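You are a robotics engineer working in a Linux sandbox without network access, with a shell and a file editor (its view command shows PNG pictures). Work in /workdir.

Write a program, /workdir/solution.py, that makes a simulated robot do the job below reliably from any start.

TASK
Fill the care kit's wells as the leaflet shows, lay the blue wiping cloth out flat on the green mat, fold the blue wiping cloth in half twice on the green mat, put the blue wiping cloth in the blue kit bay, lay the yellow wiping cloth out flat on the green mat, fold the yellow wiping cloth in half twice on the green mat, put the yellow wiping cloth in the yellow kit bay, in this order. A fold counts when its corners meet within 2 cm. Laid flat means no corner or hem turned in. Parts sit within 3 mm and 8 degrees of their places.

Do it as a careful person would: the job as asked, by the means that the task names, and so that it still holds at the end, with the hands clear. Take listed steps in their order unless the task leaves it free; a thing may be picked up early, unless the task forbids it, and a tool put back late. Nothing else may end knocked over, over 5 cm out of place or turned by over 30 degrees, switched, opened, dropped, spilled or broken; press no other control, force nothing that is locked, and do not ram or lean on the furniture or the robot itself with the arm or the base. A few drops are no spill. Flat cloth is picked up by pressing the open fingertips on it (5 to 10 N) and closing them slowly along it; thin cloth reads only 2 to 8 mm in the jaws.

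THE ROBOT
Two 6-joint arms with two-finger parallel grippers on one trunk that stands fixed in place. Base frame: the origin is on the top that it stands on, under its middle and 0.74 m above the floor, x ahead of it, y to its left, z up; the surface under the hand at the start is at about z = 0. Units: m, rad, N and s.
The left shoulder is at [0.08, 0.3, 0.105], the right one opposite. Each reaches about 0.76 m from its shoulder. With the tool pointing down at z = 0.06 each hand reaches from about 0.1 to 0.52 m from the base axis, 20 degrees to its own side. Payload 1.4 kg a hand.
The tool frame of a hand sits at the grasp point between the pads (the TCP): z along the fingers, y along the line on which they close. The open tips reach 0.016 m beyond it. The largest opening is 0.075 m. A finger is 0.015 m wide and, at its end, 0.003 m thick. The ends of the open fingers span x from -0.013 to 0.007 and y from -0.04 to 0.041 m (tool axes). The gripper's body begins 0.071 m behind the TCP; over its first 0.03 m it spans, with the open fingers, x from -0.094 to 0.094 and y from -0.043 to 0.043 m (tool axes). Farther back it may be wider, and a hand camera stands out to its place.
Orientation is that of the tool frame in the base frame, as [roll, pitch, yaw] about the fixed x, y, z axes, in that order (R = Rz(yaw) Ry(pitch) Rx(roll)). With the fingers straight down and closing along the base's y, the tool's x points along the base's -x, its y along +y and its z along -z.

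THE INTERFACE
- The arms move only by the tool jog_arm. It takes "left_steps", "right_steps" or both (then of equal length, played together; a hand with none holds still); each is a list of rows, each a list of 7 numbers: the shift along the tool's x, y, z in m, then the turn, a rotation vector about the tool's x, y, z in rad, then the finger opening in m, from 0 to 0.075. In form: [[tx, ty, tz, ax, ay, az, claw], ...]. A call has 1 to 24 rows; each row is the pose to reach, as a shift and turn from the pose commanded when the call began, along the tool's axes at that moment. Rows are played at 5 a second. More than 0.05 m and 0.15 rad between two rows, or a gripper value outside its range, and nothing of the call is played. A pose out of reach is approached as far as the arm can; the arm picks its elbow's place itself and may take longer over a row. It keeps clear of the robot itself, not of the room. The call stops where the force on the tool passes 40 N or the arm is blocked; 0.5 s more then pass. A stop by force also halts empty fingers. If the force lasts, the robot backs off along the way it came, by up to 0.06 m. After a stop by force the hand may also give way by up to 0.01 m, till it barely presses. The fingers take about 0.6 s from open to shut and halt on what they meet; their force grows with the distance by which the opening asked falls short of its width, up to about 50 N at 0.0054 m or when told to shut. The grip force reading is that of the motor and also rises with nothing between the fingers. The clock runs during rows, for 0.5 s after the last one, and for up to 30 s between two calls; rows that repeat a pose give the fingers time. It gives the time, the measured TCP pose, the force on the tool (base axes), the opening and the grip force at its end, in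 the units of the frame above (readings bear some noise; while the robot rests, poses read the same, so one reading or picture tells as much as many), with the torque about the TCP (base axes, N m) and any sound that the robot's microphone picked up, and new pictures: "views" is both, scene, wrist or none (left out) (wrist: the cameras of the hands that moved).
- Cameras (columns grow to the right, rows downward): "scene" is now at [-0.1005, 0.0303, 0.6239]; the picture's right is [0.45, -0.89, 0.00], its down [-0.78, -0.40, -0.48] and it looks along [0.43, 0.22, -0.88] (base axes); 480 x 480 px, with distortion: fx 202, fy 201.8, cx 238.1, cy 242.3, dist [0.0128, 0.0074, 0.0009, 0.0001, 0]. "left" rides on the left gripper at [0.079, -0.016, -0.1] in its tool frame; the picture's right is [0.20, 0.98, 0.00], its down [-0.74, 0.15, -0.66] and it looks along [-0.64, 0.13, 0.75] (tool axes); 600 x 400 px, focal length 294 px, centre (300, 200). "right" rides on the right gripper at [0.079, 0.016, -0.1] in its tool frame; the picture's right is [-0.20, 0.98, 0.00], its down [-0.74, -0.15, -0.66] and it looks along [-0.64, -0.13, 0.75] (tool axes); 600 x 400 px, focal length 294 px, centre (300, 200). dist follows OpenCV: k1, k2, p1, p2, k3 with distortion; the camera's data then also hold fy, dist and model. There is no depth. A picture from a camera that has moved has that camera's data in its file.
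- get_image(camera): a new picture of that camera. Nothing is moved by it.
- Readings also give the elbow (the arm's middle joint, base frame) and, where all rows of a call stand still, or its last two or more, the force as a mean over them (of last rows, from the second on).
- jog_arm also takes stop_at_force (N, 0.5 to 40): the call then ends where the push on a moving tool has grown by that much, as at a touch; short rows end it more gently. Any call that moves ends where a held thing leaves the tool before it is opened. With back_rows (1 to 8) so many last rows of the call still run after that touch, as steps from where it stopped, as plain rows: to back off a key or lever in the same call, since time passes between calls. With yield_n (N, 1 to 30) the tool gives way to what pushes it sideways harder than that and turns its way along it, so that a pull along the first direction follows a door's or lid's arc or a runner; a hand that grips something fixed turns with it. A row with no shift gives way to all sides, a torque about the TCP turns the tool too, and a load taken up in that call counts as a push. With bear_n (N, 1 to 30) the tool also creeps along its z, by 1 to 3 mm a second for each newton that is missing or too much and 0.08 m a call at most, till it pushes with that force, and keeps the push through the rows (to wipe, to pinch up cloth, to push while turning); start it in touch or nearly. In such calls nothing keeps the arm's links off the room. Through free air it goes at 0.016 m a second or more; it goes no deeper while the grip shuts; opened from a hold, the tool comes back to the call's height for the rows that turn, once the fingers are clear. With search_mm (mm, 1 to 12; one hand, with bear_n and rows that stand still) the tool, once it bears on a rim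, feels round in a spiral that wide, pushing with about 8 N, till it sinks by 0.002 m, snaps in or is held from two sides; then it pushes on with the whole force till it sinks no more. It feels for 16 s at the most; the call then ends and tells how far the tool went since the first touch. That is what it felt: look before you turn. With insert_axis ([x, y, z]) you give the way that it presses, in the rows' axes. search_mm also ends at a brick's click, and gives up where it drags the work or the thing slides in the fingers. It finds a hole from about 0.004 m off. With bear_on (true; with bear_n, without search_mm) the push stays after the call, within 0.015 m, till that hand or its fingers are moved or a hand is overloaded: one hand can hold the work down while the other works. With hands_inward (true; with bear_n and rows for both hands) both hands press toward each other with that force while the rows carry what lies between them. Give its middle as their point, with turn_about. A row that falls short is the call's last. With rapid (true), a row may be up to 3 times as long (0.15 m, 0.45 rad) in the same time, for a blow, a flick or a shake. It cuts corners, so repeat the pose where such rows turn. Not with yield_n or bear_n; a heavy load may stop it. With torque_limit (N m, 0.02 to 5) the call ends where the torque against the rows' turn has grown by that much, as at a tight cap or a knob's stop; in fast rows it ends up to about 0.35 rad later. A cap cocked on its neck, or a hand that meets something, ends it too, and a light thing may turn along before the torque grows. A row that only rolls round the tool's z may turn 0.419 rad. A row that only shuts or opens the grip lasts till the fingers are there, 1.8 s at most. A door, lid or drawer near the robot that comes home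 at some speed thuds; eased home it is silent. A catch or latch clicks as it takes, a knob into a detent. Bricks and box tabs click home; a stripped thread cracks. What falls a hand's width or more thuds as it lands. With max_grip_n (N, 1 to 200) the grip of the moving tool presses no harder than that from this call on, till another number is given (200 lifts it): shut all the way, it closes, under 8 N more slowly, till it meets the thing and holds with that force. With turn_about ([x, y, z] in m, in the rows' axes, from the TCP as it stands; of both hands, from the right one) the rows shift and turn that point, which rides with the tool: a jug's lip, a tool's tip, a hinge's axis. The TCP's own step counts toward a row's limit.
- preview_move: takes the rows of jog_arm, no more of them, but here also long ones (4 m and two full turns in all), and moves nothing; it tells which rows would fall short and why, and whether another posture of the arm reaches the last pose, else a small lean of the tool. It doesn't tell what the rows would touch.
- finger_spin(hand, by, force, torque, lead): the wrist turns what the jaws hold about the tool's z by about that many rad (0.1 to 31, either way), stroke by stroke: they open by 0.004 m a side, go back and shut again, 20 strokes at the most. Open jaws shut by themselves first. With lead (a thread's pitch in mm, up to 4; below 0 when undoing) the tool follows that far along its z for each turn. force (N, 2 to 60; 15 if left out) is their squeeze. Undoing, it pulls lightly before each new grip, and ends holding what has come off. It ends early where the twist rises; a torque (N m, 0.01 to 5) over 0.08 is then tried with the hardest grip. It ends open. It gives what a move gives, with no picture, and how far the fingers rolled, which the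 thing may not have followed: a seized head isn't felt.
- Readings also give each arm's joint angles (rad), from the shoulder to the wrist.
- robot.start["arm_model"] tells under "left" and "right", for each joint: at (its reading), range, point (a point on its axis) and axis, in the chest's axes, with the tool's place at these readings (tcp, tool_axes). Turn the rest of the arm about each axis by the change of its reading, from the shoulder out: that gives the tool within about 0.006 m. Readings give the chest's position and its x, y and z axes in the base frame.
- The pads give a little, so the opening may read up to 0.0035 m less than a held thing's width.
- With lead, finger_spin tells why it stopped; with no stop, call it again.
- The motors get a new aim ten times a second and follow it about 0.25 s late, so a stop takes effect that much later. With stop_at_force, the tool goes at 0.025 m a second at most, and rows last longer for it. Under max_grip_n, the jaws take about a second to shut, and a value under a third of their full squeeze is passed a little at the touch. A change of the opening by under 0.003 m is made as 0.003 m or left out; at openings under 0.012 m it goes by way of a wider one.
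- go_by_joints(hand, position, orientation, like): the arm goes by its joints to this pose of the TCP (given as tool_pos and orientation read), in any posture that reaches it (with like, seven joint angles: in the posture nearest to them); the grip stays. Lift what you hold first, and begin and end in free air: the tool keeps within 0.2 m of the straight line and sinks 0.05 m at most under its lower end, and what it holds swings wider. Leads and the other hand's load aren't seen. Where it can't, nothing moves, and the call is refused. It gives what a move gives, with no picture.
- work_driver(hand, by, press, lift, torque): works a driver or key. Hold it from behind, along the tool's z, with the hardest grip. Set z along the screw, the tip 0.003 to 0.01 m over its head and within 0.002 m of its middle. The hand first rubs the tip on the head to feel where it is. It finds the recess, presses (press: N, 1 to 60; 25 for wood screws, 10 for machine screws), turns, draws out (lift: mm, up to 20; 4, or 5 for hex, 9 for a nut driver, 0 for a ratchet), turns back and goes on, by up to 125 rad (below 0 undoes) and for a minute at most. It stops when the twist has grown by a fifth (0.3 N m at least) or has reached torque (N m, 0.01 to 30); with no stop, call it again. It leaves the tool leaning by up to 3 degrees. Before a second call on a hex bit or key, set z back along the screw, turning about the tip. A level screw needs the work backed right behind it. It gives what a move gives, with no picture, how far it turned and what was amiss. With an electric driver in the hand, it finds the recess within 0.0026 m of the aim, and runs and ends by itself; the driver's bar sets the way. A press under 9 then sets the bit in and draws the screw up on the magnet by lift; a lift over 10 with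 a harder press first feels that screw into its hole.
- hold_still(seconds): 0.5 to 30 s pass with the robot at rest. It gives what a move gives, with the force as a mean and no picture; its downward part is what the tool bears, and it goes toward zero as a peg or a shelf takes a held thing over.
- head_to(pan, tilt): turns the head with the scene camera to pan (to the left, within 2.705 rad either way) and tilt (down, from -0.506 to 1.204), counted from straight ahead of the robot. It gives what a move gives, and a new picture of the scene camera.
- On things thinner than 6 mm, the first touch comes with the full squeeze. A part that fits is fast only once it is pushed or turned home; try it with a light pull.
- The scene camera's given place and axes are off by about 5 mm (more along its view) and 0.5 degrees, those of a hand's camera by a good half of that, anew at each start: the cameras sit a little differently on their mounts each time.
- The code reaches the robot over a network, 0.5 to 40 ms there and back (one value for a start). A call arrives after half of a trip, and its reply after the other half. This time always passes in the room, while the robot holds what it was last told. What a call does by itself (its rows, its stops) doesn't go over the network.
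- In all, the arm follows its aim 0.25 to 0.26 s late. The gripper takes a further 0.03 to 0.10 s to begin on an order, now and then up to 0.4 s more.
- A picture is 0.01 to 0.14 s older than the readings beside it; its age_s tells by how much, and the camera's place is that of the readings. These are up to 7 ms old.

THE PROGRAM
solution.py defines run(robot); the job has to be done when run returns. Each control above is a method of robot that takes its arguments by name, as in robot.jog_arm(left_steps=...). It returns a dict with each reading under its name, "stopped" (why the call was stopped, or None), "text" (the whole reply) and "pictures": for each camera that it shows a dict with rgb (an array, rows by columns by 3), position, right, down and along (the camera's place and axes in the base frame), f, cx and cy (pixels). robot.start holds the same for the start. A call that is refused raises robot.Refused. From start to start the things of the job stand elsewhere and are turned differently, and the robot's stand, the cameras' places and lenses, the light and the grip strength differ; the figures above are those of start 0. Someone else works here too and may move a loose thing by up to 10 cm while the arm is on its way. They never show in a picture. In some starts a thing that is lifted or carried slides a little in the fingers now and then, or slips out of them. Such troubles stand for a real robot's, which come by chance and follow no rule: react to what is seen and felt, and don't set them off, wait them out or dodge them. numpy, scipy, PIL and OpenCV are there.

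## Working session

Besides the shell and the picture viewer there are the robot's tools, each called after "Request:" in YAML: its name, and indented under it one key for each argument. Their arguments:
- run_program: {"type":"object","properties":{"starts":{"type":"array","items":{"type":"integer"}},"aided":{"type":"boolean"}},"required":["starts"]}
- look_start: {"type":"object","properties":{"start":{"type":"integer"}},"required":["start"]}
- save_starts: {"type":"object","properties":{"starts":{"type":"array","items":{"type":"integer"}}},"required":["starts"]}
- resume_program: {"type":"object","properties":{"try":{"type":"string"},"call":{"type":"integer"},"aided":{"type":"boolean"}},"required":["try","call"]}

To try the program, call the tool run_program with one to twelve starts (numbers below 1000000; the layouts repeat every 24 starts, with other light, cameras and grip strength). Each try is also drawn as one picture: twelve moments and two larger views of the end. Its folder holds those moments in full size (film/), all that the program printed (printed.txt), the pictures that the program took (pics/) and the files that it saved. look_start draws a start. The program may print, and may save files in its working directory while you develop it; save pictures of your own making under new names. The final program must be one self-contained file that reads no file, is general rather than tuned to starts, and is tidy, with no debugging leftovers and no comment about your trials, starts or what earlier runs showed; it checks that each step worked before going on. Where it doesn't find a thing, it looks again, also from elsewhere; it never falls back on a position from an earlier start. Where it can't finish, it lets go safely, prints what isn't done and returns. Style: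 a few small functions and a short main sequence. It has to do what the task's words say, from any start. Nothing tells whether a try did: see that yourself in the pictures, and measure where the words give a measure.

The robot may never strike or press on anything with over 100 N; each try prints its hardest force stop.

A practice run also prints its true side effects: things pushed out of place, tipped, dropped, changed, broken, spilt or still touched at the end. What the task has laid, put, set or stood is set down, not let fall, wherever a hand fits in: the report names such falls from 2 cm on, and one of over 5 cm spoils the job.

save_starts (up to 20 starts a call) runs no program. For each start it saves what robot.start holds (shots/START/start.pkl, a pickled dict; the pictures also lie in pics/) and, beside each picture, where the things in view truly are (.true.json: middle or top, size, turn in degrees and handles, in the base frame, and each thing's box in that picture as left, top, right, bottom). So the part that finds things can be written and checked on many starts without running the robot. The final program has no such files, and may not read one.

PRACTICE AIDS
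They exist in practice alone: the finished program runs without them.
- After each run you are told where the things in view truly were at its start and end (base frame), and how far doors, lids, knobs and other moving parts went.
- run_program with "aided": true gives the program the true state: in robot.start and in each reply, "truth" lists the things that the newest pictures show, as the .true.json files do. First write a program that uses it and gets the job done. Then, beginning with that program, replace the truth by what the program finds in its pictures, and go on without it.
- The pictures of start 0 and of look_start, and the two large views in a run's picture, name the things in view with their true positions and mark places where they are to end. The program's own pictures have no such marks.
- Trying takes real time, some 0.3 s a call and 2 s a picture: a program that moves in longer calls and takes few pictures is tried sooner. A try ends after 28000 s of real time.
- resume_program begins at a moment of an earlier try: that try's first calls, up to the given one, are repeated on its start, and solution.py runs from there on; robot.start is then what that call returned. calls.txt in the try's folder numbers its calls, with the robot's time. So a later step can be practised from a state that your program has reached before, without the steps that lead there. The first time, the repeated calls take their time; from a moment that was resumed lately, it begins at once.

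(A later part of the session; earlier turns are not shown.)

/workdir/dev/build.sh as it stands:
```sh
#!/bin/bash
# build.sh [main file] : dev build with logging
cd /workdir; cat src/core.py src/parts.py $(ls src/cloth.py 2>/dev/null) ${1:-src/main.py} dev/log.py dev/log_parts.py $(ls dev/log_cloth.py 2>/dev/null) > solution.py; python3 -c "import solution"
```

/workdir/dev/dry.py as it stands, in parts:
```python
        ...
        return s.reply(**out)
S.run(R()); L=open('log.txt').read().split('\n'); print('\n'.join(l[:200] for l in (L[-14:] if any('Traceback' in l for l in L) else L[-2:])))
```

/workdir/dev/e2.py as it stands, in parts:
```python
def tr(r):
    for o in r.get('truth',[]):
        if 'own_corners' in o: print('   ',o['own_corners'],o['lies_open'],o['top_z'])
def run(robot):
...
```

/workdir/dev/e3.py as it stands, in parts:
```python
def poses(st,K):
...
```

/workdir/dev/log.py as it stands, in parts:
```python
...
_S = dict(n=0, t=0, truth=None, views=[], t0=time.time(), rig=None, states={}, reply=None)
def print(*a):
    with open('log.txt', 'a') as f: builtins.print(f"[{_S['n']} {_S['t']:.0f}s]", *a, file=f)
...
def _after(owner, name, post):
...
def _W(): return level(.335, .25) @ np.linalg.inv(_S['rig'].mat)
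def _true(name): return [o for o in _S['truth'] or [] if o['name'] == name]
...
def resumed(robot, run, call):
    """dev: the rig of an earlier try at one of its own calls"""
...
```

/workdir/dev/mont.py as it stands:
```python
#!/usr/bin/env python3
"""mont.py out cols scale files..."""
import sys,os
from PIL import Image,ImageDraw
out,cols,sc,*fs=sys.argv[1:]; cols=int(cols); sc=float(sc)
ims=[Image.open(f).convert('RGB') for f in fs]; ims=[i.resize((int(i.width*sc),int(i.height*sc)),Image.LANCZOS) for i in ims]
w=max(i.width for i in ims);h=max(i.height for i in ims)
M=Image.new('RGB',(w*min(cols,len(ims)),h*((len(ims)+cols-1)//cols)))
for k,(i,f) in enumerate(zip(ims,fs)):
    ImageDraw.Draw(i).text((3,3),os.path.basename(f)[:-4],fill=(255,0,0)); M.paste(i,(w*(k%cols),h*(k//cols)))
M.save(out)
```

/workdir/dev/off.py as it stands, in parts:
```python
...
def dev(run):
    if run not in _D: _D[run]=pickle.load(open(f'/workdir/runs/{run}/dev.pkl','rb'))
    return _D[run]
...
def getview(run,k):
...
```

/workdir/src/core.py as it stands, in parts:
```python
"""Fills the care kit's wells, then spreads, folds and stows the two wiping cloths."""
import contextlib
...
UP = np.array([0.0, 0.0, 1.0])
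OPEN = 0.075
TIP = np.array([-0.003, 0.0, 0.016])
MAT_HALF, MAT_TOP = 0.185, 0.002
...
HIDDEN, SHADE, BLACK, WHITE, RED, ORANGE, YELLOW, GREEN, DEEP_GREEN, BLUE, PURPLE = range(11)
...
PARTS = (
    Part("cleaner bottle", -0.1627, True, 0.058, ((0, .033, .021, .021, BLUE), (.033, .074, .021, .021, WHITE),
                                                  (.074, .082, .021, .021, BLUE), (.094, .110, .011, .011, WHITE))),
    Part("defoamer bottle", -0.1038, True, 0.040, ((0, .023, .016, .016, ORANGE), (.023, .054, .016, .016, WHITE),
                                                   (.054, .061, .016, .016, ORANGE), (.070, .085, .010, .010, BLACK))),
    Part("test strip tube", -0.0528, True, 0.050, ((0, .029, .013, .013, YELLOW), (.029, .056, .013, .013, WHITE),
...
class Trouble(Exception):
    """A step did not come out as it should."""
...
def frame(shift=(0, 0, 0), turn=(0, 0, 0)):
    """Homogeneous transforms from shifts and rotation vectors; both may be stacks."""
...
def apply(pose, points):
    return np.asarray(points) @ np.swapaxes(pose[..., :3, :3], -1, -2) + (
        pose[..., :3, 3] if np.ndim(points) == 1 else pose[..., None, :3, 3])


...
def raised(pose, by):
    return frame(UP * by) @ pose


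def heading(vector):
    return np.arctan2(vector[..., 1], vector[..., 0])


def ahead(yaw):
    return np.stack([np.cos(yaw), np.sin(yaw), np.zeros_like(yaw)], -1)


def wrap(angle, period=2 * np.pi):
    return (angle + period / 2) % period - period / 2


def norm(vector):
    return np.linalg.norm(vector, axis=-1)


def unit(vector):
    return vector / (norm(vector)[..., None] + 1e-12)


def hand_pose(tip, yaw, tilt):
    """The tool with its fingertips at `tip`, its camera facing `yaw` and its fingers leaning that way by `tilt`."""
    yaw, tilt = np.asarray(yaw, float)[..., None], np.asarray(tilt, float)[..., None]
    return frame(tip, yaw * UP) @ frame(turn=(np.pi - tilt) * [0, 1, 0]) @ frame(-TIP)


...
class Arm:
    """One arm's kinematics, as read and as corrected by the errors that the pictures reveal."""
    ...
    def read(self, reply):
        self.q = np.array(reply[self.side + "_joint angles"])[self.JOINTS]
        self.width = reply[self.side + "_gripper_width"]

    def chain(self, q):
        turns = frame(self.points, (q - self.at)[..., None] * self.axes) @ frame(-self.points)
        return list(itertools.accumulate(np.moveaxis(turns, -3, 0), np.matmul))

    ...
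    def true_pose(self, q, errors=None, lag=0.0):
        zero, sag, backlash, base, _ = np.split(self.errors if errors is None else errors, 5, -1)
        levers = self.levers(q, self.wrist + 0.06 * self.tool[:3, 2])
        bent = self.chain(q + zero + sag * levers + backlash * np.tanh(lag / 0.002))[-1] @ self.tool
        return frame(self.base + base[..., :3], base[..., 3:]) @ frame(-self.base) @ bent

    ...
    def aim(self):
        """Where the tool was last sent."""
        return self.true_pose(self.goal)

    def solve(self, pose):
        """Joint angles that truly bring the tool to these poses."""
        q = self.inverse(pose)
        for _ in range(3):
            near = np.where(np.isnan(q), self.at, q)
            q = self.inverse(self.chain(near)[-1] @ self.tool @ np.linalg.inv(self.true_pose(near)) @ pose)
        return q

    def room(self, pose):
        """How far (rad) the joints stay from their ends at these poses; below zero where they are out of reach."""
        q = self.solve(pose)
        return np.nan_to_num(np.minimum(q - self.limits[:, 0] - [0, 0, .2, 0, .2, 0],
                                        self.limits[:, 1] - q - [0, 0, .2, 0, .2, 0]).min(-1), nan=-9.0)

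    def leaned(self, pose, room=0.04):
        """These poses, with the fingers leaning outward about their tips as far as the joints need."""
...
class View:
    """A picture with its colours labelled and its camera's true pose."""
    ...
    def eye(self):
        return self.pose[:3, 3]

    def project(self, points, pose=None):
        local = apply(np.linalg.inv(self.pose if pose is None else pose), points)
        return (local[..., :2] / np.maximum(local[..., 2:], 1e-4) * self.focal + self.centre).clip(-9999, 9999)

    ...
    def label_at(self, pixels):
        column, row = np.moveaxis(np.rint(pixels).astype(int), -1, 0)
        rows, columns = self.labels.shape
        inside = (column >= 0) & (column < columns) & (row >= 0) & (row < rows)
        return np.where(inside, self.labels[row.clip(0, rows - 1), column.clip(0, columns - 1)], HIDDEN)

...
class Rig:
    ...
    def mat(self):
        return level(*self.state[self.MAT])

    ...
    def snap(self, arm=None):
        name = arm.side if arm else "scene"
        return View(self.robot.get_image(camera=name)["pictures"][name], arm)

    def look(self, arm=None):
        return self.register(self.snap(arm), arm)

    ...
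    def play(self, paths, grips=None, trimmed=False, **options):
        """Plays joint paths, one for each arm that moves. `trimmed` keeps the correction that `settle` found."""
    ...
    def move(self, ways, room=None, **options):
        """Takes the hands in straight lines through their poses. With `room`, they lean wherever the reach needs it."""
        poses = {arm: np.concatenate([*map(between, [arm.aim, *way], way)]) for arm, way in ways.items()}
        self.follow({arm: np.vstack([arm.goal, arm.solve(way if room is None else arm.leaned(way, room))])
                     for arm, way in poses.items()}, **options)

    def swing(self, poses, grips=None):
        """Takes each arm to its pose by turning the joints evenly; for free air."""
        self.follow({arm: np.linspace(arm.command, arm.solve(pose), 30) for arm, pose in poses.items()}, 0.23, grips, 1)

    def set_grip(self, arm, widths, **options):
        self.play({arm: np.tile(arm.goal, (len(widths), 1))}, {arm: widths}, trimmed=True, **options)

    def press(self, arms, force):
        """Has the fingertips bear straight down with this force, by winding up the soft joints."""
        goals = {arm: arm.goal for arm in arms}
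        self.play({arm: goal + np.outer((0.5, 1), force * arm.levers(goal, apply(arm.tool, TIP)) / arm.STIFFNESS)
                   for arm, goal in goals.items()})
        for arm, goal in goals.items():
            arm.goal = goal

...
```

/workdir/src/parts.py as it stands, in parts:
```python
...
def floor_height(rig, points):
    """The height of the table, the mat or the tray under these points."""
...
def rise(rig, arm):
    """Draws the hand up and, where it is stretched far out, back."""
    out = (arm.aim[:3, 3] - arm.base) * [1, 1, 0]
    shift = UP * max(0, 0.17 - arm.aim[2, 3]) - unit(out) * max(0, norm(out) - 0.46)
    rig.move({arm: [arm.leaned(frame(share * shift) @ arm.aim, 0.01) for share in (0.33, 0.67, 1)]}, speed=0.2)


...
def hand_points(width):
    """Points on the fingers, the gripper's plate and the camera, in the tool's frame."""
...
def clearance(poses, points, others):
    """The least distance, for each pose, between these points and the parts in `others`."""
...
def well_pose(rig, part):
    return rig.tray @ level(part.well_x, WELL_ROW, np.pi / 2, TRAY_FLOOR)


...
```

View /workdir/tmp/a.png

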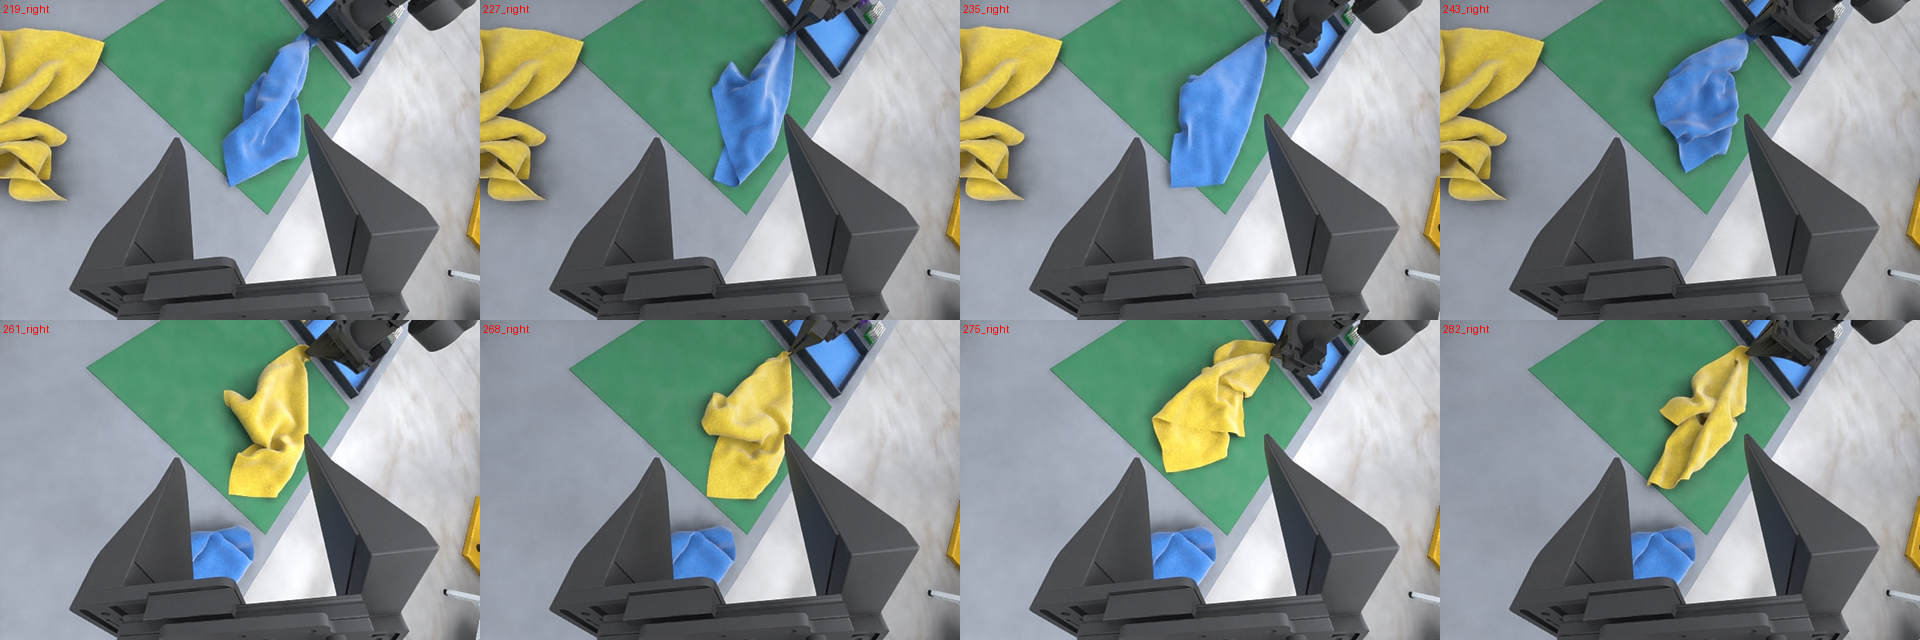

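```bash
cd /workdir
cat > tmp/t1.py <<'E'
exec(open('/workdir/dev/off.py').read())
d=dev('017_start1'); A=[]
for m in d['arms']: a=Arm.__new__(Arm); a.__dict__.update(m); A.append(a)
R=Rotation.random(40000,random_state=0); R=R[R.as_matrix()[:,2,2]<-.6]
for arm,c in ((A[0],(.33,.24)),(A[0],(.4,.32)),(A[1],(.38,-.05)),(A[1],(.17,-.05)),(A[0],(.38,-.0)),(A[0],(.41,.555)),(A[0],(.22,.555))):
  for h in (.36,.40,.44,.48):
    c3=np.r_[c,0]; cams=frame(c3+UP*h,R.as_rotvec()); poses=cams@np.linalg.inv(arm.mount); ok=arm.room(poses)>.04
    if not ok.any(): print(c,h,'none'); continue
    sq=c3+.16*np.array([(1,1,0),(1,-1,0),(-1,-1,0),(-1,1,0)])
    loc=apply(np.linalg.inv(cams[ok]),sq); px=loc[...,:2]/loc[...,2:]*294+[300,200]
    m=np.minimum(px,[600,315]-px).min((1,2)); i=m.argmax()
    print(arm.side,c,h,'margin px',m[i].round(),px[i].round().tolist(),arm.solve(poses[ok][i]).round(2))
print(A[0].limits)
E
python3 tmp/t1.py
```

```text
left (0.33, 0.24) 0.36 margin px -20.0 [[262.0, 266.0], [288.0, 21.0], [617.0, 12.0], [532.0, 335.0]] [-0.29 -0.01  1.61  1.28  0.92  1.17]
left (0.33, 0.24) 0.4 margin px -2.0 [[274.0, 258.0], [299.0, 34.0], [590.0, 31.0], [518.0, 317.0]] [-0.29  0.04  1.4   1.45  0.92  1.17]
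left (0.33, 0.24) 0.44 margin px 0.0 [[272.0, 219.0], [337.0, 14.0], [600.0, 72.0], [472.0, 308.0]] [-0.3  -0.03  1.29  1.49  0.99  1.39]
left (0.33, 0.24) 0.48 margin px -9.0 [[264.0, 198.0], [377.0, 35.0], [576.0, 157.0], [413.0, 324.0]] [-0.28 -0.15  1.27  1.45  1.07  1.76]
left (0.4, 0.32) 0.36 margin px -20.0 [[357.0, -20.0], [430.0, 235.0], [198.0, 322.0], [86.0, 70.0]] [ 0.36  0.15  1.43  1.45  2.15 -1.75]
left (0.4, 0.32) 0.4 margin px -8.0 [[321.0, 3.0], [412.0, 221.0], [211.0, 323.0], [88.0, 106.0]] [ 0.35  0.11  1.34  1.48  2.16 -1.89]
left (0.4, 0.32) 0.44 margin px 2.0 [[195.0, 157.0], [355.0, 4.0], [505.0, 181.0], [326.0, 313.0]] [-0.45  0.02  1.27  1.43  1.07  1.83]
left (0.4, 0.32) 0.48 margin px 1.0 [[269.0, 161.0], [425.0, 19.0], [586.0, 194.0], [382.0, 314.0]] [-0.45  0.06  1.06  1.4   1.13  1.82]
right (0.38, -0.05) 0.36 margin px 17.0 [[445.0, 17.0], [434.0, 287.0], [185.0, 289.0], [166.0, 26.0]] [0.33 0.24 1.33 1.3  1.01 1.74]
right (0.38, -0.05) 0.4 margin px 33.0 [[431.0, 33.0], [422.0, 275.0], [196.0, 277.0], [181.0, 40.0]] [0.33 0.3  1.09 1.49 1.01 1.74]
right (0.38, -0.05) 0.44 margin px 32.0 [[358.0, 48.0], [368.0, 257.0], [160.0, 283.0], [127.0, 55.0]] [0.34 0.31 0.92 1.47 1.07 1.8 ]
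right (0.38, -0.05) 0.48 margin px 29.0 [[274.0, 29.0], [316.0, 221.0], [122.0, 283.0], [33.0, 57.0]] [0.36 0.32 0.69 1.5  1.27 1.91]
right (0.17, -0.05) 0.36 margin px 1.0 [[191.0, 17.0], [464.0, 52.0], [416.0, 314.0], [167.0, 279.0]] [ 1.69 -0.19  1.78  1.43  2.18 -1.84]
right (0.17, -0.05) 0.4 margin px 17.0 [[392.0, 59.0], [361.0, 285.0], [130.0, 272.0], [142.0, 17.0]] [ 0.69 -0.41  1.78  1.26  1.14  1.97]
right (0.17, -0.05) 0.44 margin px 32.0 [[380.0, 69.0], [353.0, 275.0], [142.0, 263.0], [154.0, 32.0]] [ 0.69 -0.33  1.56  1.41  1.14  1.97]
right (0.17, -0.05) 0.48 margin px 40.0 [[317.0, 81.0], [306.0, 268.0], [96.0, 275.0], [96.0, 46.0]] [ 0.7  -0.29  1.36  1.41  1.22  1.99]
left (0.38, -0.0) 0.36 margin px 12.0 [[142.0, 292.0], [126.0, 12.0], [408.0, 28.0], [394.0, 285.0]] [0.45 0.33 1.21 1.34 1.   1.92]
left (0.38, -0.0) 0.4 margin px 22.0 [[232.0, 286.0], [205.0, 59.0], [454.0, 22.0], [463.0, 275.0]] [0.44 0.45 0.88 1.44 1.03 1.76]
left (0.38, -0.0) 0.44 margin px 18.0 [[260.0, 296.0], [246.0, 93.0], [470.0, 63.0], [481.0, 297.0]] [0.44 0.5  0.68 1.47 1.   1.8 ]
left (0.38, -0.0) 0.48 margin px -23.0 [[262.0, 303.0], [280.0, 117.0], [485.0, 120.0], [471.0, 338.0]] [0.46 0.43 0.69 1.35 1.02 2.  ]
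left (0.41, 0.555) 0.36 margin px -1.0 [[406.0, 48.0], [371.0, 297.0], [115.0, 285.0], [127.0, -1.0]] [-0.31  0.38  1.15  1.31  2.13 -2.02]
left (0.41, 0.555) 0.4 margin px 8.0 [[174.0, 36.0], [428.0, 8.0], [432.0, 256.0], [209.0, 272.0]] [-0.91  0.29  1.09  1.38  1.13  2.  ]
left (0.41, 0.555) 0.44 margin px 21.0 [[246.0, 87.0], [472.0, 21.0], [510.0, 262.0], [286.0, 286.0]] [-0.93  0.42  0.76  1.44  1.11  1.84]
left (0.41, 0.555) 0.48 margin px 9.0 [[333.0, 86.0], [583.0, 51.0], [567.0, 306.0], [331.0, 273.0]] [-0.9   0.34  0.75  1.29  1.3   1.99]
left (0.22, 0.555) 0.36 margin px 1.0 [[191.0, 17.0], [464.0, 52.0], [416.0, 314.0], [167.0, 279.0]] [-1.47 -0.14  1.74  1.31  0.97  1.64]
left (0.22, 0.555) 0.4 margin px 15.0 [[203.0, 33.0], [447.0, 64.0], [406.0, 300.0], [181.0, 269.0]] [-1.47 -0.09  1.54  1.47  0.97  1.64]
left (0.22, 0.555) 0.44 margin px 13.0 [[272.0, 14.0], [482.0, 104.0], [380.0, 302.0], [193.0, 217.0]] [-1.41 -0.21  1.46  1.43  1.12  2.  ]
left (0.22, 0.555) 0.48 margin px 8.0 [[332.0, 77.0], [581.0, 58.0], [546.0, 307.0], [320.0, 265.0]] [-1.48  0.05  1.06  1.48  0.99  1.53]
[[-2.583  3.019]
 [-1.536  2.059]
 [ 0.035  3.054]
 [-1.536  1.536]
 [ 0.035  3.107]
 [-2.059  2.059]]
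```

```bash
cd /workdir && cat > src/cloth.py <<'E'


# ---------------------------------------------------------------- seeing the cloths

SIDE, CELL = 0.30, 0.002
Corner = namedtuple("Corner", "index point inward merit")


def tip_of(pose):
    return apply(pose, TIP)


def rest_pose(arm):
    return hand_pose(arm.base + (0.3, 0, 0.2), 0, 0.4)


def overlook(rig, centre):
    """A hand's view from above. The pictures with open and with shut jaws make up for what the fingers hide."""
    arm, other = rig.arms if centre[1] > 0 else rig.arms[::-1]
    swings = np.sign(arm.axes[0, 2]) * heading(centre - arm.base) + np.linspace(-0.6, 0.6, 13)
    postures = np.array(list(itertools.product(swings, np.linspace(-0.6, 0.45, 8), np.linspace(0.7, 1.7, 6), [1.45],
                                               np.linspace(1.0, 2.15, 6), [-1.9, -1.5, -1.1, 1.1, 1.5, 1.9])))
    cameras = arm.true_pose(postures) @ arm.mount
    local = apply(np.linalg.inv(cameras), centre + 0.26 * ahead(np.pi / 4 + np.arange(4) * np.pi / 2))
    crowding = (np.abs(local[..., :2] / local[..., 2:].clip(0.01) + [0, 0.14]) / [1.0, 0.53]).max((1, 2))
    cost = (3 * crowding.clip(0.97) + norm(cameras[:, :3, 3] - centre - 0.38 * UP)
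            + 0.02 * np.abs(postures - arm.goal).max(1))
    rig.swing({arm: arm.true_pose(postures[cost.argmin()]), other: rest_pose(other)}, {arm: 0})
    shut = rig.snap(arm)
    rig.set_grip(arm, [OPEN])
    view = rig.look(arm)
    covered = [ndimage.binary_dilation(each.labels == HIDDEN, iterations=4) for each in (view, shut)]
    view.labels = np.select([~covered[0], ~covered[1]], [view.labels, shut.labels], HIDDEN)
    return view


def cloth_outline(rig, view, colour):
    """The outline of the largest patch of that colour outside the tray, counter-clockwise and evenly spaced."""
    grid = np.stack(np.meshgrid(np.arange(-0.1, 0.7, CELL), np.arange(-0.5, 0.8, CELL), [0.004]), -1)[:, :, 0]
    mask = (view.label_at(view.project(grid)) == colour) & (floor_height(rig, grid) <= MAT_TOP)
    mask = ndimage.binary_opening(ndimage.binary_closing(mask, iterations=2), np.ones((2, 2)))
    contours = cv2.findContours(mask.astype(np.uint8), cv2.RETR_EXTERNAL, cv2.CHAIN_APPROX_NONE)[0]
    contour = max(contours, key=cv2.contourArea, default=None)
    if contour is None or cv2.contourArea(contour) * CELL ** 2 < 0.06 * SIDE ** 2:
        return None
    points = ndimage.gaussian_filter1d(grid[contour[::-1, 0, 1], contour[::-1, 0, 0]], 1, axis=0, mode="wrap")
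    run = np.cumsum(norm(points - np.roll(points, 1, 0)))
    return np.transpose([np.interp(np.arange(0, run[-1], CELL), run, values, period=run[-1]) for values in points.T])


def area_of(outline):
    return cv2.contourArea(outline[:, :2].astype(np.float32))


def middle_of(outline):
    return (outline.min(0) + outline.max(0)) / 2


def sight_cloth(rig, colour, guess=None):
    """The cloth's outline from above. It is sought at `guess`, then by the head, then all over the table."""
    def guesses():
        if guess is not None:
            yield guess
        rig.swing({arm: rest_pose(arm) for arm in rig.arms})
        if (rough := cloth_outline(rig, rig.look(), colour)) is not None:
            yield middle_of(rough)
        yield from apply(rig.mat, [(0, 0, 0), (0, -0.3, 0), (-0.17, -0.3, 0), (0, -0.55, 0)])

    for centre in guesses():
        for _ in range(3):
            view = overlook(rig, centre)
            outline = cloth_outline(rig, view, colour)
            if outline is None:
                break
            margin = view.project(outline + 0.008 * unit(outline - middle_of(outline)))
            if norm(middle_of(outline) - centre) < (0.03 if (view.label_at(margin) == HIDDEN).any() else 0.13):
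                return outline
            centre = middle_of(outline)
    raise Trouble("it is not to be seen")


def corners_of(outline):
    """The outline's sharp points; they lie on the hem. Their merit is highest where they look like true corners."""
    def wedge(count):
        before, after = (unit(np.roll(outline, way * count, 0) - np.roll(outline, way * 2, 0)) for way in (1, -1))
        return (heading(before) - heading(after)) % (2 * np.pi), unit(before + after)

    (near, _), (angle, inward), (far, _) = wedge(6), wedge(12), wedge(24)
    sharpness = near + angle
    peaks = (sharpness == ndimage.minimum_filter1d(sharpness, 17, mode="wrap")) & (angle < 2.5)
    merit = 1 - (np.abs(near - 1.65) + np.abs(angle - 1.6) + 0.5 * np.abs(far - 1.57).clip(max=0.6)) / 1.5
    return [Corner(index, outline[index], inward[index], merit[index]) for index in np.flatnonzero(peaks)]


def rectangle_of(outline):
    """The corners of the four-sided shape whose sides follow the outline, and how far the outline strays from it."""
    box = np.c_[cv2.boxPoints(cv2.minAreaRect(outline[:, :2].astype(np.float32))), outline[:4, 2]]
    for _ in range(2):
        sides = np.linspace(box, np.roll(box, -1, 0), 60, axis=1)
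        side, spot = np.divmod(norm(outline[:, None] - sides.reshape(-1, 3)).argmin(1), 60)
        groups = [outline[(side == index) & (spot > 3) & (spot < 56), :2] for index in range(4)]
        if min(map(len, groups)) < 10:
            return box, np.inf
        lines = np.array([cv2.fitLine(group.astype(np.float32), cv2.DIST_L1, 0, 1e-4, 1e-3).ravel() for group in groups])
        lines = np.cross(np.c_[lines[:, :2], np.zeros(4)], np.c_[lines[:, 2:], np.ones(4)])
        crossings = np.cross(np.roll(lines, 1, 0), lines)
        box[:, :2] = crossings[:, :2] / crossings[:, 2:]
    apart = norm(outline[:, None] - np.linspace(box, np.roll(box, -1, 0), 100).reshape(-1, 3))
    return box, max(apart.min(0).max(), apart.min(1).max())


# ---------------------------------------------------------------- handling the cloths

PINCH_DEPTH, PINCH_GAP, PINCH_FORCE = 0.028, 0.009, 7
POLE = np.array([-0.03, 0, 0])
Pinch = namedtuple("Pinch", "pose inward cost")


def pinches_at(rig, arm, point, inward):
    """The ways, one for each side that the camera can be on, to pinch the cloth's edge at this point."""
    tip = point + inward * (PINCH_DEPTH - PINCH_GAP) / 2
    tip[2] = floor_height(rig, tip)
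    turns, tilts = np.radians(np.mgrid[-40:41:5, -20:35:3].reshape(2, -1))
    stowed = {part: well_pose(rig, part) for part in PARTS}
    ways = []
    for side in (-1, 1):
        poses = hand_pose(tip, heading(inward) + side * np.pi / 2 + turns, tilts)
        points = apply(poses, hand_points(OPEN))
        fits = (np.minimum(arm.room(poses), arm.room(raised(poses, 0.02))) > 0.06) & (
            norm((points - POLE)[..., :2]).min(1) > 0.1) & (norm((points - arm.base)[..., :2]).min(1) > 0.065) & (
            clearance(poses, hand_points(OPEN), stowed) > 0.01)
        cost = np.where(fits, 2 * turns ** 2 + 0.7 * tilts ** 2, np.inf)
        if fits.any():
            pose = poses[cost.argmin()]
            ways.append(Pinch(pose, pose[:3, 1] * np.sign(pose[:3, 1] @ inward), cost.min()))
    return ways


def arms_apart(rig, left, right):
    """The least distance between the two hands and forearms at these poses."""
    clouds = []
    for arm, pose in zip(rig.arms, (left, right)):
        links = arm.chain(arm.solve(pose))
        knots = np.array([*(apply(links[joint], arm.points[joint]) for joint in (2, 3)), apply(pose, (-0.044, 0, -0.09))])
        bones = np.linspace(knots[:-1], knots[1:], 8).reshape(-1, 1, 3) + 0.04 * np.vstack([np.eye(3), -np.eye(3)])
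        clouds.append(np.vstack([apply(pose, hand_points(OPEN)[::5]), bones.reshape(-1, 3)]))
    return norm(clouds[0][:, None] - clouds[1]).min()


def glide(rig, ways, **options):
    """Like `move`, with the fingers leaning outward wherever the reach demands it."""
    rig.move({arm: arm.leaned(np.array(poses), 0.055) for arm, poses in ways.items()}, room=0.03, **options)


def pinch(rig, pinches):
    """Presses the open fingertips down astride the edge and closes them, the inner one bringing the cloth along."""
    opening = PINCH_DEPTH + PINCH_GAP
    rig.swing({arm: arm.leaned(raised(way.pose, 0.09)) for arm, way in pinches.items()}, dict.fromkeys(pinches, opening))
    glide(rig, {arm: [raised(way.pose, 0.02), way.pose] for arm, way in pinches.items()}, speed=0.09)
    rig.press(pinches, PINCH_FORCE)
    widths = np.r_[np.linspace(opening, 0.012, 7)[1:], 0, 0, 0]
    rig.play({arm: arm.solve(frame(np.outer(widths - opening, way.inward / 4)) @ way.pose) for arm, way in pinches.items()},
             dict.fromkeys(pinches, widths), trimmed=True)
    glide(rig, {arm: [raised(arm.aim, 0.015)] for arm in pinches}, speed=0.06)
    check_held(pinches)


def check_held(arms):
    for arm in arms:
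        if arm.width < 0.0006:
            raise Trouble(f"the {arm.side} hand holds no cloth")


def release(rig, outward):
    """Opens the jaws just above the table; the inner finger strokes the edge down on its way out."""
    widths, shifts = np.array([(0.008, 0.003, 0), (0.016, 0.006, 0), (0.02, 0.01, 0), (0.02, 0.018, 0), (0.02, 0.028, 0),
                               (0.02, 0.038, 0.002), (0.02, 0.044, 0.02), (0.02, 0.044, 0.05)]).T[0], None
    glide(rig, {arm: [frame(0.008 * way) @ arm.aim] for arm, way in outward.items()}, speed=0.02,
          grips=dict.fromkeys(outward, 0.016))
    glide(rig, {arm: frame(0.03 * way + np.outer((0, 0.03, 0.1), UP)) @ arm.aim for arm, way in outward.items()}, speed=0.1)


def choose_pair(rig, outline, luck):
    """Pinches for both hands, best at the two ends of a hem; None if there are none."""
    corners = corners_of(outline)
    ways = [[(corner, way) for corner in corners for way in pinches_at(rig, arm, corner.point, corner.inward)]
            for arm in rig.arms]
    whims = {corner.index: luck.normal(0, 0.15) for corner in corners}
    pairs = []
    for (first, left), (second, right) in itertools.product(*ways):
        line = first.point - second.point
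        around = CELL * abs(wrap(first.index - second.index, len(outline)))
        hem = abs(norm(line) - SIDE) < 0.035 and around < 1.15 * norm(line)
        diagonal = norm(line) > SIDE + 0.035 and min(first.merit, second.merit) > 0.5
        facing = sum(way.pose[:3, 0] @ line > 0 for way in (left, right))
        merit = (first.merit + second.merit + 1.2 * hem - 1.5 * diagonal + 4 * min(norm(line), 0.26) - 0.2 * facing
                 - left.cost - right.cost + 0.3 * unit(line)[1] + whims[first.index] + whims[second.index])
        if norm(line) > 0.15 and unit(line)[1] > -0.3:
            pairs.append((merit, left, right))
    for _, left, right in sorted(pairs, key=lambda pair: -pair[0]):
        if arms_apart(rig, left.pose, right.pose) > 0.04:
            return dict(zip(rig.arms, (left, right)))
    return None


def lay_by_two(rig, pinches):
    """Lifts the cloth by two points, draws it taut between them and trails it back over the mat."""
    pinch(rig, pinches)
    line = tip_of(rig.left.aim) - tip_of(rig.right.aim)
    yaws = np.radians([pair[int(arm.aim[:3, 0] @ line > 0)] for arm, pair in zip(rig.arms, ((50, -75), (130, -40)))])

    def hold(span, *places, **options):
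        glide(rig, {arm: [rig.mat @ hand_pose((x, y + min(0, 0.16 - span / 2) + side * span / 2, z), yaw, 0) for x, y, z in places]
                    for arm, side, yaw in zip(rig.arms, (1, -1), yaws)}, **options)
        check_held(pinches)
        return norm(tip_of(rig.left.pose) - tip_of(rig.right.pose))

    glide(rig, {arm: [raised(arm.aim, 0.12)] for arm in rig.arms})
    for span in np.arange(max(norm(line) - 0.01, 0.2), 1.5 * SIDE, 0.018):
        taut = hold(span, (0.08, -0.04, 0.33))
        if span - taut > 0.008:
            break
    hold(taut, (0.24, -0.04, 0.32), rest=2)
    hold(taut, (-0.07, -0.01, 0.04), (-0.15, -0.01, 0.006), speed=0.13)
    release(rig, {rig.left: rig.mat[:3, :3] @ ahead(2.4), rig.right: rig.mat[:3, :3] @ ahead(-2.4)})


def lay_by_one(rig, outline, luck):
    """Lets the cloth hang from one point, so that its folds fall open, and trails it over the mat."""
    ways = [(corner.merit - way.cost + luck.normal(0, 0.15), arm, way) for corner in corners_of(outline)
            for arm in rig.arms for way in pinches_at(rig, arm, corner.point, corner.inward)]
    if not ways:
        raise Trouble("no edge of it is within reach")
    _, arm, way = max(ways, key=lambda each: each[0])
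    pinch(rig, {arm: way})
    side = 1 if arm is rig.left else -1
    places = [(0.1, -0.03 - 0.2 * side, 0.44), (0.1, -0.03 - 0.2 * side, 0.38), (0, -0.03 + 0.12 * side, 0.08), (-0.01, -0.03 + 0.16 * side, 0.006)]
    glide(rig, {arm: [raised(arm.aim, 0.15), *(rig.mat @ hand_pose(place, 0.3, 0) for place in places)]}, speed=0.2)
    release(rig, {arm: side * rig.mat[:3, 1]})


def set_down(rig):
    """Lowers whatever cloth the hands still hold on to the mat and lets go of it."""
    holding = [arm for arm in rig.arms if arm.grip == 0 and arm.width > 0.0006]
    if holding:
        middle = np.mean([tip_of(arm.aim) for arm in holding], 0)
        shift = (rig.mat[:3, 3] - middle - (0, 0.08, 0)) * [1, 1, 0] * (middle[2] > 0.05)
        idle = [arm for arm in rig.arms if arm not in holding]
        for arm in idle:
            rise(rig, arm)
            rig.swing({arm: rest_pose(arm)})
        glide(rig, {arm: [frame(shift) @ arm.aim, hand_pose((tip_of(arm.aim) + shift) * [1, 1, 0] + 0.015 * UP,
                                                            heading(arm.aim[:, 1]) - np.pi / 2, 0)] for arm in holding})
    glide(rig, {arm: [arm.aim] for arm in rig.arms}, grips=dict.fromkeys(rig.arms, 0.03), rest=1)
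    for arm in rig.arms:
        rise(rig, arm)


def sides_of(box):
    return norm(box - np.roll(box, -1, 0))


def spread(rig, colour, luck):
    """Lays the cloth out again and again until it lies flat on the mat; gives its corners."""
    guess, last = None, 0
    for _ in range(12):
        outline = sight_cloth(rig, colour, guess)
        box, stray = rectangle_of(outline)
        if stray < 0.012 and sides_of(box).min() > SIDE - 0.02:
            return box
        pair = area_of(outline) > min(last + 0.05 * SIDE ** 2, 0.6 * SIDE ** 2) and choose_pair(rig, outline, luck)
        guess, last = rig.mat[:3, 3], area_of(outline) if pair else 0
        try:
            lay_by_two(rig, pair) if pair else lay_by_one(rig, outline, luck)
        except Trouble as trouble:
            print(trouble)
            set_down(rig)
    raise Trouble("it would not lie flat")
E
python3 - <<'E'
s=open('src/cloth.py').read()
a=s.index("    widths, shifts = np.array"); b=s.index("    glide(rig, {arm: [frame(0.008 * way)")
open('src/cloth.py','w').write(s[:a]+s[b:])
E
cat > dev/log_cloth.py <<'E'
def _cloths():
    return _true('wiping cloth')
def _cl(near):
    c = min(_cloths(), key=lambda o: norm(np.array(o['centre'][:2]) - near[:2]))
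    return c, apply(np.linalg.inv(_W()), np.array(c['own_corners']))
def _mm(P): return (np.array(P) * 1000).round().astype(int).tolist()
def _rep(tag, near=(.33, .22)):
    if not _cloths(): return
    c, P = _cl(np.array(near)); print(tag, _mm(P), 'sides', _mm(norm(P - np.roll(P, -1, 0))), 'open', c['lies_open'], 'top', c['top_z'], {k: v for k, v in c.items() if k not in ('name', 'centre', 'corners', 'own_corners', 'lies_open', 'top_z')} or '')
    return P
def _top(view, pts=None):
    grid = np.stack(np.meshgrid(np.arange(.72, -.22, -.001), np.arange(.62, .02, -.001), [.004]), -1)[:, :, 0][..., [1, 0, 2]]
    return cv2.remap(view.rgb, view.project(grid).astype(np.float32), None, cv2.INTER_LINEAR).clip(0, 255).astype(np.uint8)
def _px(p): return (int(round((.72 - p[1]) * 1000)), int(round((.62 - p[0]) * 1000)))
def _save():
    c = _px(_S['mid']); im = cv2.getRectSubPix(_S['top'], (480, 440), (float(c[0]), float(c[1])))
    cv2.imwrite(_S['topname'], im[..., ::-1])
def _over(view, rig, *a, **k):
    if _S.get('prev') is not None:
        hid = np.unpackbits(view.meta['hidden']).reshape(view.labels.shape) > 0; hid = ndimage.binary_dilation(hid, iterations=4)
        view.meta['merged'] = view.labels.astype(np.uint8).tobytes().__len__()
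        v = View.__new__(View); v.__dict__.update(view.__dict__); v.rgb = np.where(hid[..., None], _S['prev'].rgb, view.rgb); _S['over'] = v
_after(Rig, 'snap', lambda v, *a, **k: _S.update(prev=_S.get('cur'), cur=v))
_after(None, 'overlook', _over)
def _sight(o, rig, colour, *a, **k):
    box, stray = rectangle_of(o); _S.update(top=_top(_S['over']), mid=middle_of(o), topname=f"top_{_S['n']:04d}.png")
    print('SIGHT v', _S['over'].meta['k'], 'area', round(area_of(o) / SIDE ** 2, 2), 'stray', round(stray * 1000, 1), *((_mm(box[:, :2]), _mm(sides_of(box))) if stray < .03 else ()))
    P = _rep('  truth', _S['mid'])
    for p in o[::2]: cv2.circle(_S['top'], _px(p), 0, (255, 255, 255), -1)
    for c in corners_of(o): cv2.putText(_S['top'], f'{c.merit:.1f}', _px(c.point - .012 * c.inward + [-.005, .012, 0]), 0, .45, (0, 0, 0), 1)
    if P is not None:
        for i, p in enumerate(P): cv2.circle(_S['top'], _px(p), 2, (255, 0, 0), -1); cv2.putText(_S['top'], str(i), _px(p + [.004, -.004, 0]), 0, .45, (255, 0, 0), 1)
    _save()
_after(None, 'sight_cloth', _sight)
_pinch = pinch
def pinch(rig, pinches, *a, **k):
    for arm, w in pinches.items():
        t = tip_of(w.pose)
        if 'top' in _S: cv2.line(_S['top'], _px(t - .018 * w.inward), _px(t + .018 * w.inward), (255, 0, 255) if arm.side == 'left' else (255, 128, 0), 2); _save()
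    print('PINCH', [(arm.side, _mm(tip_of(w.pose)[:2]), 'yaw', round(np.degrees(heading(w.pose[:, 1]) - np.pi / 2)), 'tilt', round(np.degrees(np.arccos(min(1, -w.pose[2, 2])))), round(float(w.cost), 2)) for arm, w in pinches.items()])
    try: return _pinch(rig, pinches, *a, **k)
    finally: print('  widths', [arm.width for arm in pinches])
_release = release
def release(rig, outward, *a, **k):
    print('  release at', [_mm(tip_of(m.pose)) for m in outward], 'aim', [_mm(tip_of(m.aim)) for m in outward], [m.width for m in outward]); return _release(rig, outward, *a, **k)
E
cat > dev/m_c5.py <<'E'


def run(robot):
    rig = resumed(robot, '010_start1', 163)
    rise(rig, rig.left)
    spread(rig, BLUE, np.random.default_rng(0))
E
cat > tmp/t2.py <<'E'
exec(open('/workdir/dev/off.py').read())
ims=[]
for run,ks in (('017_start1',(2,3,6,8,10,12,15,17,19,21)),):
  for k in ks:
    v=getview(run,k)
    for col in (BLUE,YELLOW) if k<4 else (BLUE,) if k<13 else (YELLOW,):
        o=cloth_outline(v.rig,v,col); m=middle_of(o)
        g=np.stack(np.meshgrid(m[1]-np.arange(-.22,.22,.001),m[0]-np.arange(-.15,.15,.001),[.004]),-1)[:,:,0][...,[1,0,2]]
        im=cv2.remap(v.rgb,v.project(g).astype(np.float32),None,1).astype(np.uint8)
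        px=lambda p:(int((m[1]-p[1]+.22)*1000),int((m[0]-p[0]+.15)*1000))
        for c in corners_of(o): cv2.line(im,px(c.point),px(c.point+.02*c.inward),(255,0,255),1); cv2.putText(im,f'{c.merit:.1f}',px(c.point-.012*c.inward+[-.005,.012,0]),0,.45,(0,0,0),1)
        ims.append(im); print(k,area_of(o)/.09,rectangle_of(o)[1])
cv2.imwrite('/workdir/tmp/a.png',np.vstack([np.hstack(ims[i:i+4]) for i in (0,4,8)])[...,::-1])
E
python3 tmp/t2.py
```

```text
2 0.23646943299150558 0.06158719182709133
2 0.24327761596213632 0.041400378364474
3 0.21112287635797664 0.050618341818123136
3 0.24788583800292624 0.894232580222209
6 0.3190014699771519 0.08088443090857994
8 0.25220053884426796 0.044957820361729364
10 0.40432302728259806 0.03238551217686697
12 0.34648868969075425 0.08438668376921075
15 0.41668674748909357 0.051229897749368536
17 0.44646757133866755 0.06399967259008782
19 0.40907159615136196 0.04701403670541311
21 0.35489249272618195 0.0999715493715185
```

View /workdir/tmp/a.png

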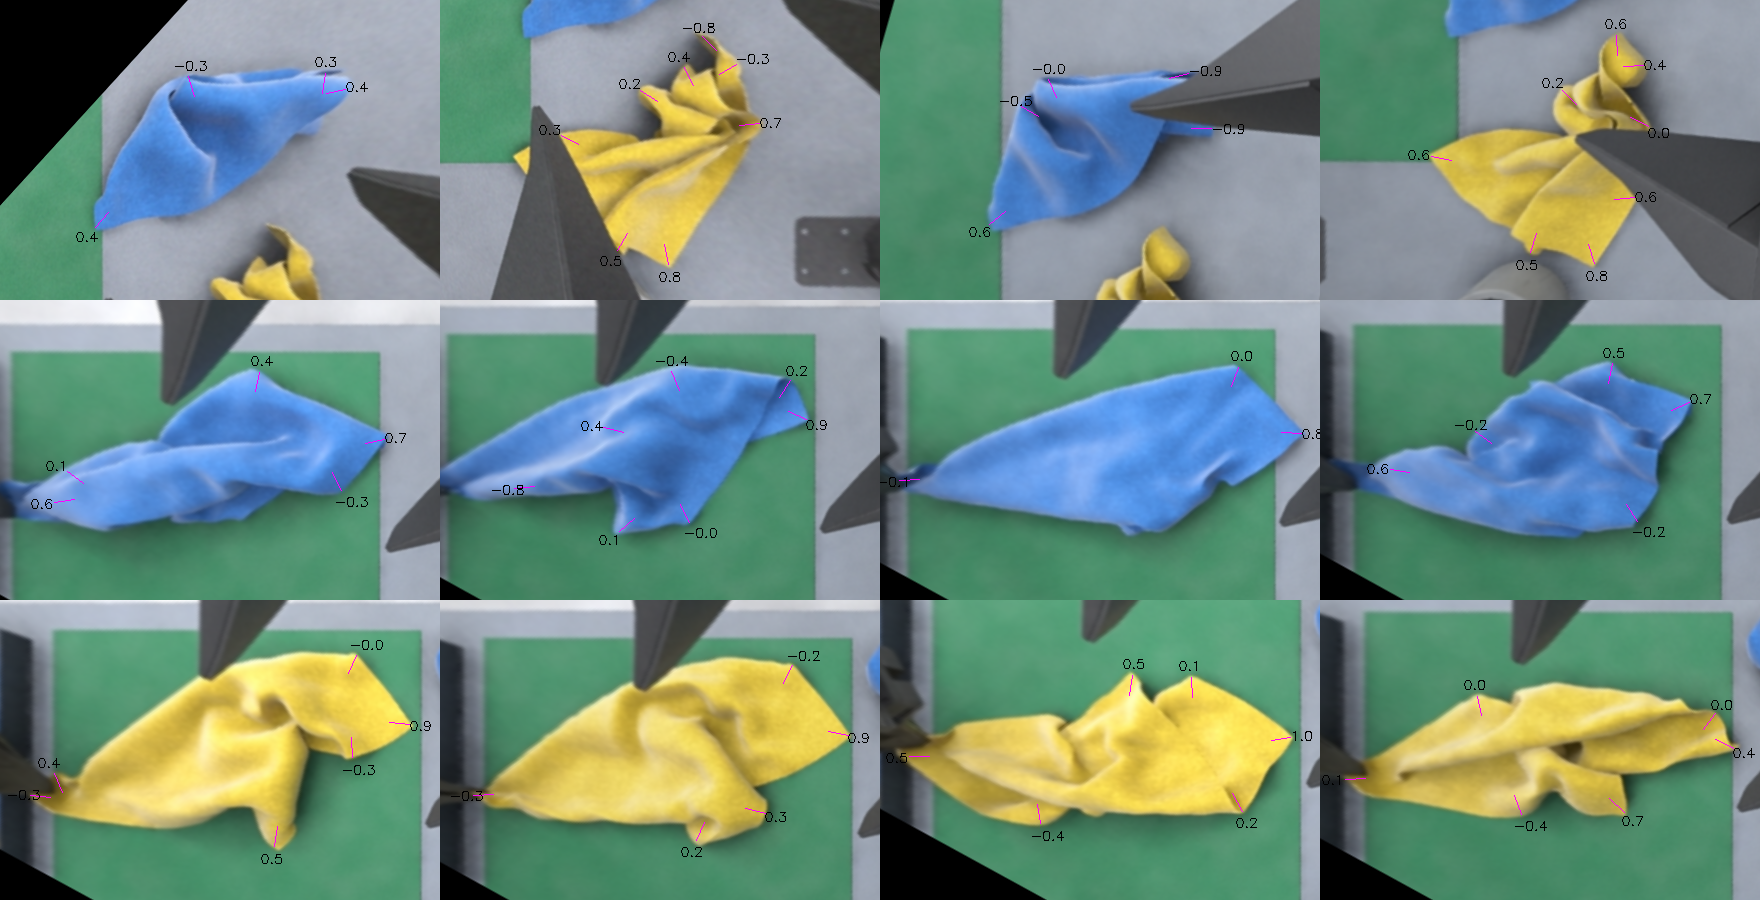

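```bash
cd /workdir && cat > tmp/t3.py <<'E'
exec(open('/workdir/dev/off.py').read())
O=[]
for k in (2,8,10,19,21):
    v=getview('017_start1',k); o=cloth_outline(v.rig,v,BLUE if k<13 else YELLOW); O.append(o-[0,.04*(k>2),0])
def rect(x0,x1,y0,y1):
    b=np.array([(x0,y0,.004),(x1,y0,.004),(x1,y1,.004),(x0,y1,.004)]); return np.vstack([np.linspace(p,q,int(norm(p-q)/.002),endpoint=False) for p,q in zip(b,np.roll(b,-1,0))])
O+=[rect(.18,.44,.09,.39),rect(.18,.48,.09,.39),rect(.33,.48,.09,.39),rect(.33,.48,.09,.24)]
pickle.dump(O,open('/workdir/tmp/outlines.pkl','wb'))
E
python3 tmp/t3.py; python3 - <<'E'
s=open('/workdir/dev/dry.py').read()
s=s.replace("S.run(R());","O=iter(pickle.load(open('/workdir/tmp/outlines.pkl','rb'))); S.sight_cloth=lambda rig,*a,**k:(S.overlook(rig,np.array([.33,.24,0])),next(O))[1]\nS.run(R());").replace("L[-2:]","L[-40:]")
open('/workdir/dev/dry.py','w').write(s)
E
dev/build.sh dev/m_c5.py && python3 dev/dry.py
```

```text
[168 6s] PINCH [('left', [277, 67], 'yaw', 50, 'tilt', 1, 0.0), ('right', [406, -169], 'yaw', 12, 'tilt', 1, 0.0)]
[173 14s]   widths [0.003, 0.003]
[186 31s]   release at [[176, 400, 6], [176, -38, 6]] aim [[176, 400, 6], [176, -38, 6]] [0.003, 0.003]
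[192 37s] PINCH [('right', [426, 41], 'yaw', -205, 'tilt', 1, 0.0)]
[197 48s]   widths [0.003]
[197 48s] the right hand does not reach [0.43 0.42 0.44]
[207 61s] PINCH [('left', [357, 391], 'yaw', 5, 'tilt', 1, 0.0), ('right', [404, 8], 'yaw', -197, 'tilt', 8, 0.15)]
[212 72s]   widths [0.003, 0.003]
[219 85s]   release at [[176, 400, 6], [177, -48, 6]] aim [[176, 400, 6], [176, -48, 6]] [0.003, 0.003]
[225 94s] PINCH [('left', [356, 44], 'yaw', 9, 'tilt', 1, 0.0)]
[230 103s]   widths [0.003]
[232 109s]   release at [[316, 380, 6]] aim [[316, 380, 6]] [0.003]
[238 115s] PINCH [('left', [341, 402], 'yaw', 0, 'tilt', 1, 0.0), ('right', [314, 139], 'yaw', -227, 'tilt', 16, 0.07)]
[243 125s]   widths [0.003, 0.003]
[257 142s]   release at [[176, 400, 6], [177, -50, 6]] aim [[176, 400, 6], [176, -50, 6]] [0.003, 0.003]
[263 150s] PINCH [('left', [191, 383], 'yaw', 45, 'tilt', 11, 0.03), ('right', [187, 101], 'yaw', -225, 'tilt', 1, 0.0)]
[268 160s]   widths [0.003, 0.003]
[281 177s]   release at [[176, 400, 6], [177, -48, 6]] aim [[176, 400, 6], [176, -48, 6]] [0.003, 0.003]
[287 185s] END real 14 cpu 14 pics 14
```

```bash
cd /workdir && python3 - <<'E'
s=open('src/cloth.py').read()
a=s.index("    side = 1 if arm is rig.left else -1"); b=s.index("def set_down")
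s=s[:a]+'''    places = np.array([(0.11, -0.4, 0.44), (0.11, -0.4, 0.37), (0.03, -0.04, 0.07), (0.02, 0, 0.006)])
    places[:, 1] += 0.13 if arm is rig.left else -0.06
    glide(rig, {arm: [raised(arm.aim, 0.15), *rig.mat @ hand_pose(places, 0.3, 0)]}, speed=0.2)
    release(rig, {arm: rig.mat[:3, 1]})


'''+s[b:]
s=s.replace("for _ in range(12):","for _ in range(6):")
open('src/cloth.py','w').write(s)
E
dev/build.sh dev/m_c5.py && python3 dev/dry.py | grep -v -e PINCH -e widths
cat > dev/tops.sh <<'E'
#!/bin/bash
# tops.sh RUNGLOB [cols] [scale]: montage of the top-down debug pictures
cd /workdir; python3 dev/mont.py tmp/a.png ${2:-4} ${3:-1} $(ls runs/$1*/top_*.png)
E
chmod +x dev/tops.sh
```

```text
  ~~~~^^^^^^^^^^^^^
  File "/workdir/solution.py", line 1144, in run
    spread(rig, BLUE, np.random.default_rng(0))
    ~~~~~~^^^^^^^^^^^^^^^^^^^^^^^^^^^^^^^^^^^^^
  File "/workdir/solution.py", line 1138, in spread
    raise Trouble("it would not lie flat")
solution.Trouble: it would not lie flat

[279 180s]   release at [[176, 400, 6], [177, -48, 6]] aim [[176, 400, 6], [176, -48, 6]] [0.003, 0.003]
[281 183s] Traceback (most recent call last):
  File "/workdir/solution.py", line 1201, in run
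    try: _run(_Tap(robot))
         ~~~~^^^^^^^^^^^^^
  File "/workdir/solution.py", line 1144, in run
    spread(rig, BLUE, np.random.default_rng(0))
    ~~~~~~^^^^^^^^^^^^^^^^^^^^^^^^^^^^^^^^^^^^^
  File "/workdir/solution.py", line 1138, in spread
    raise Trouble("it would not lie flat")
solution.Trouble: it would not lie flat

[281 183s] END real 15 cpu 15 pics 12
```

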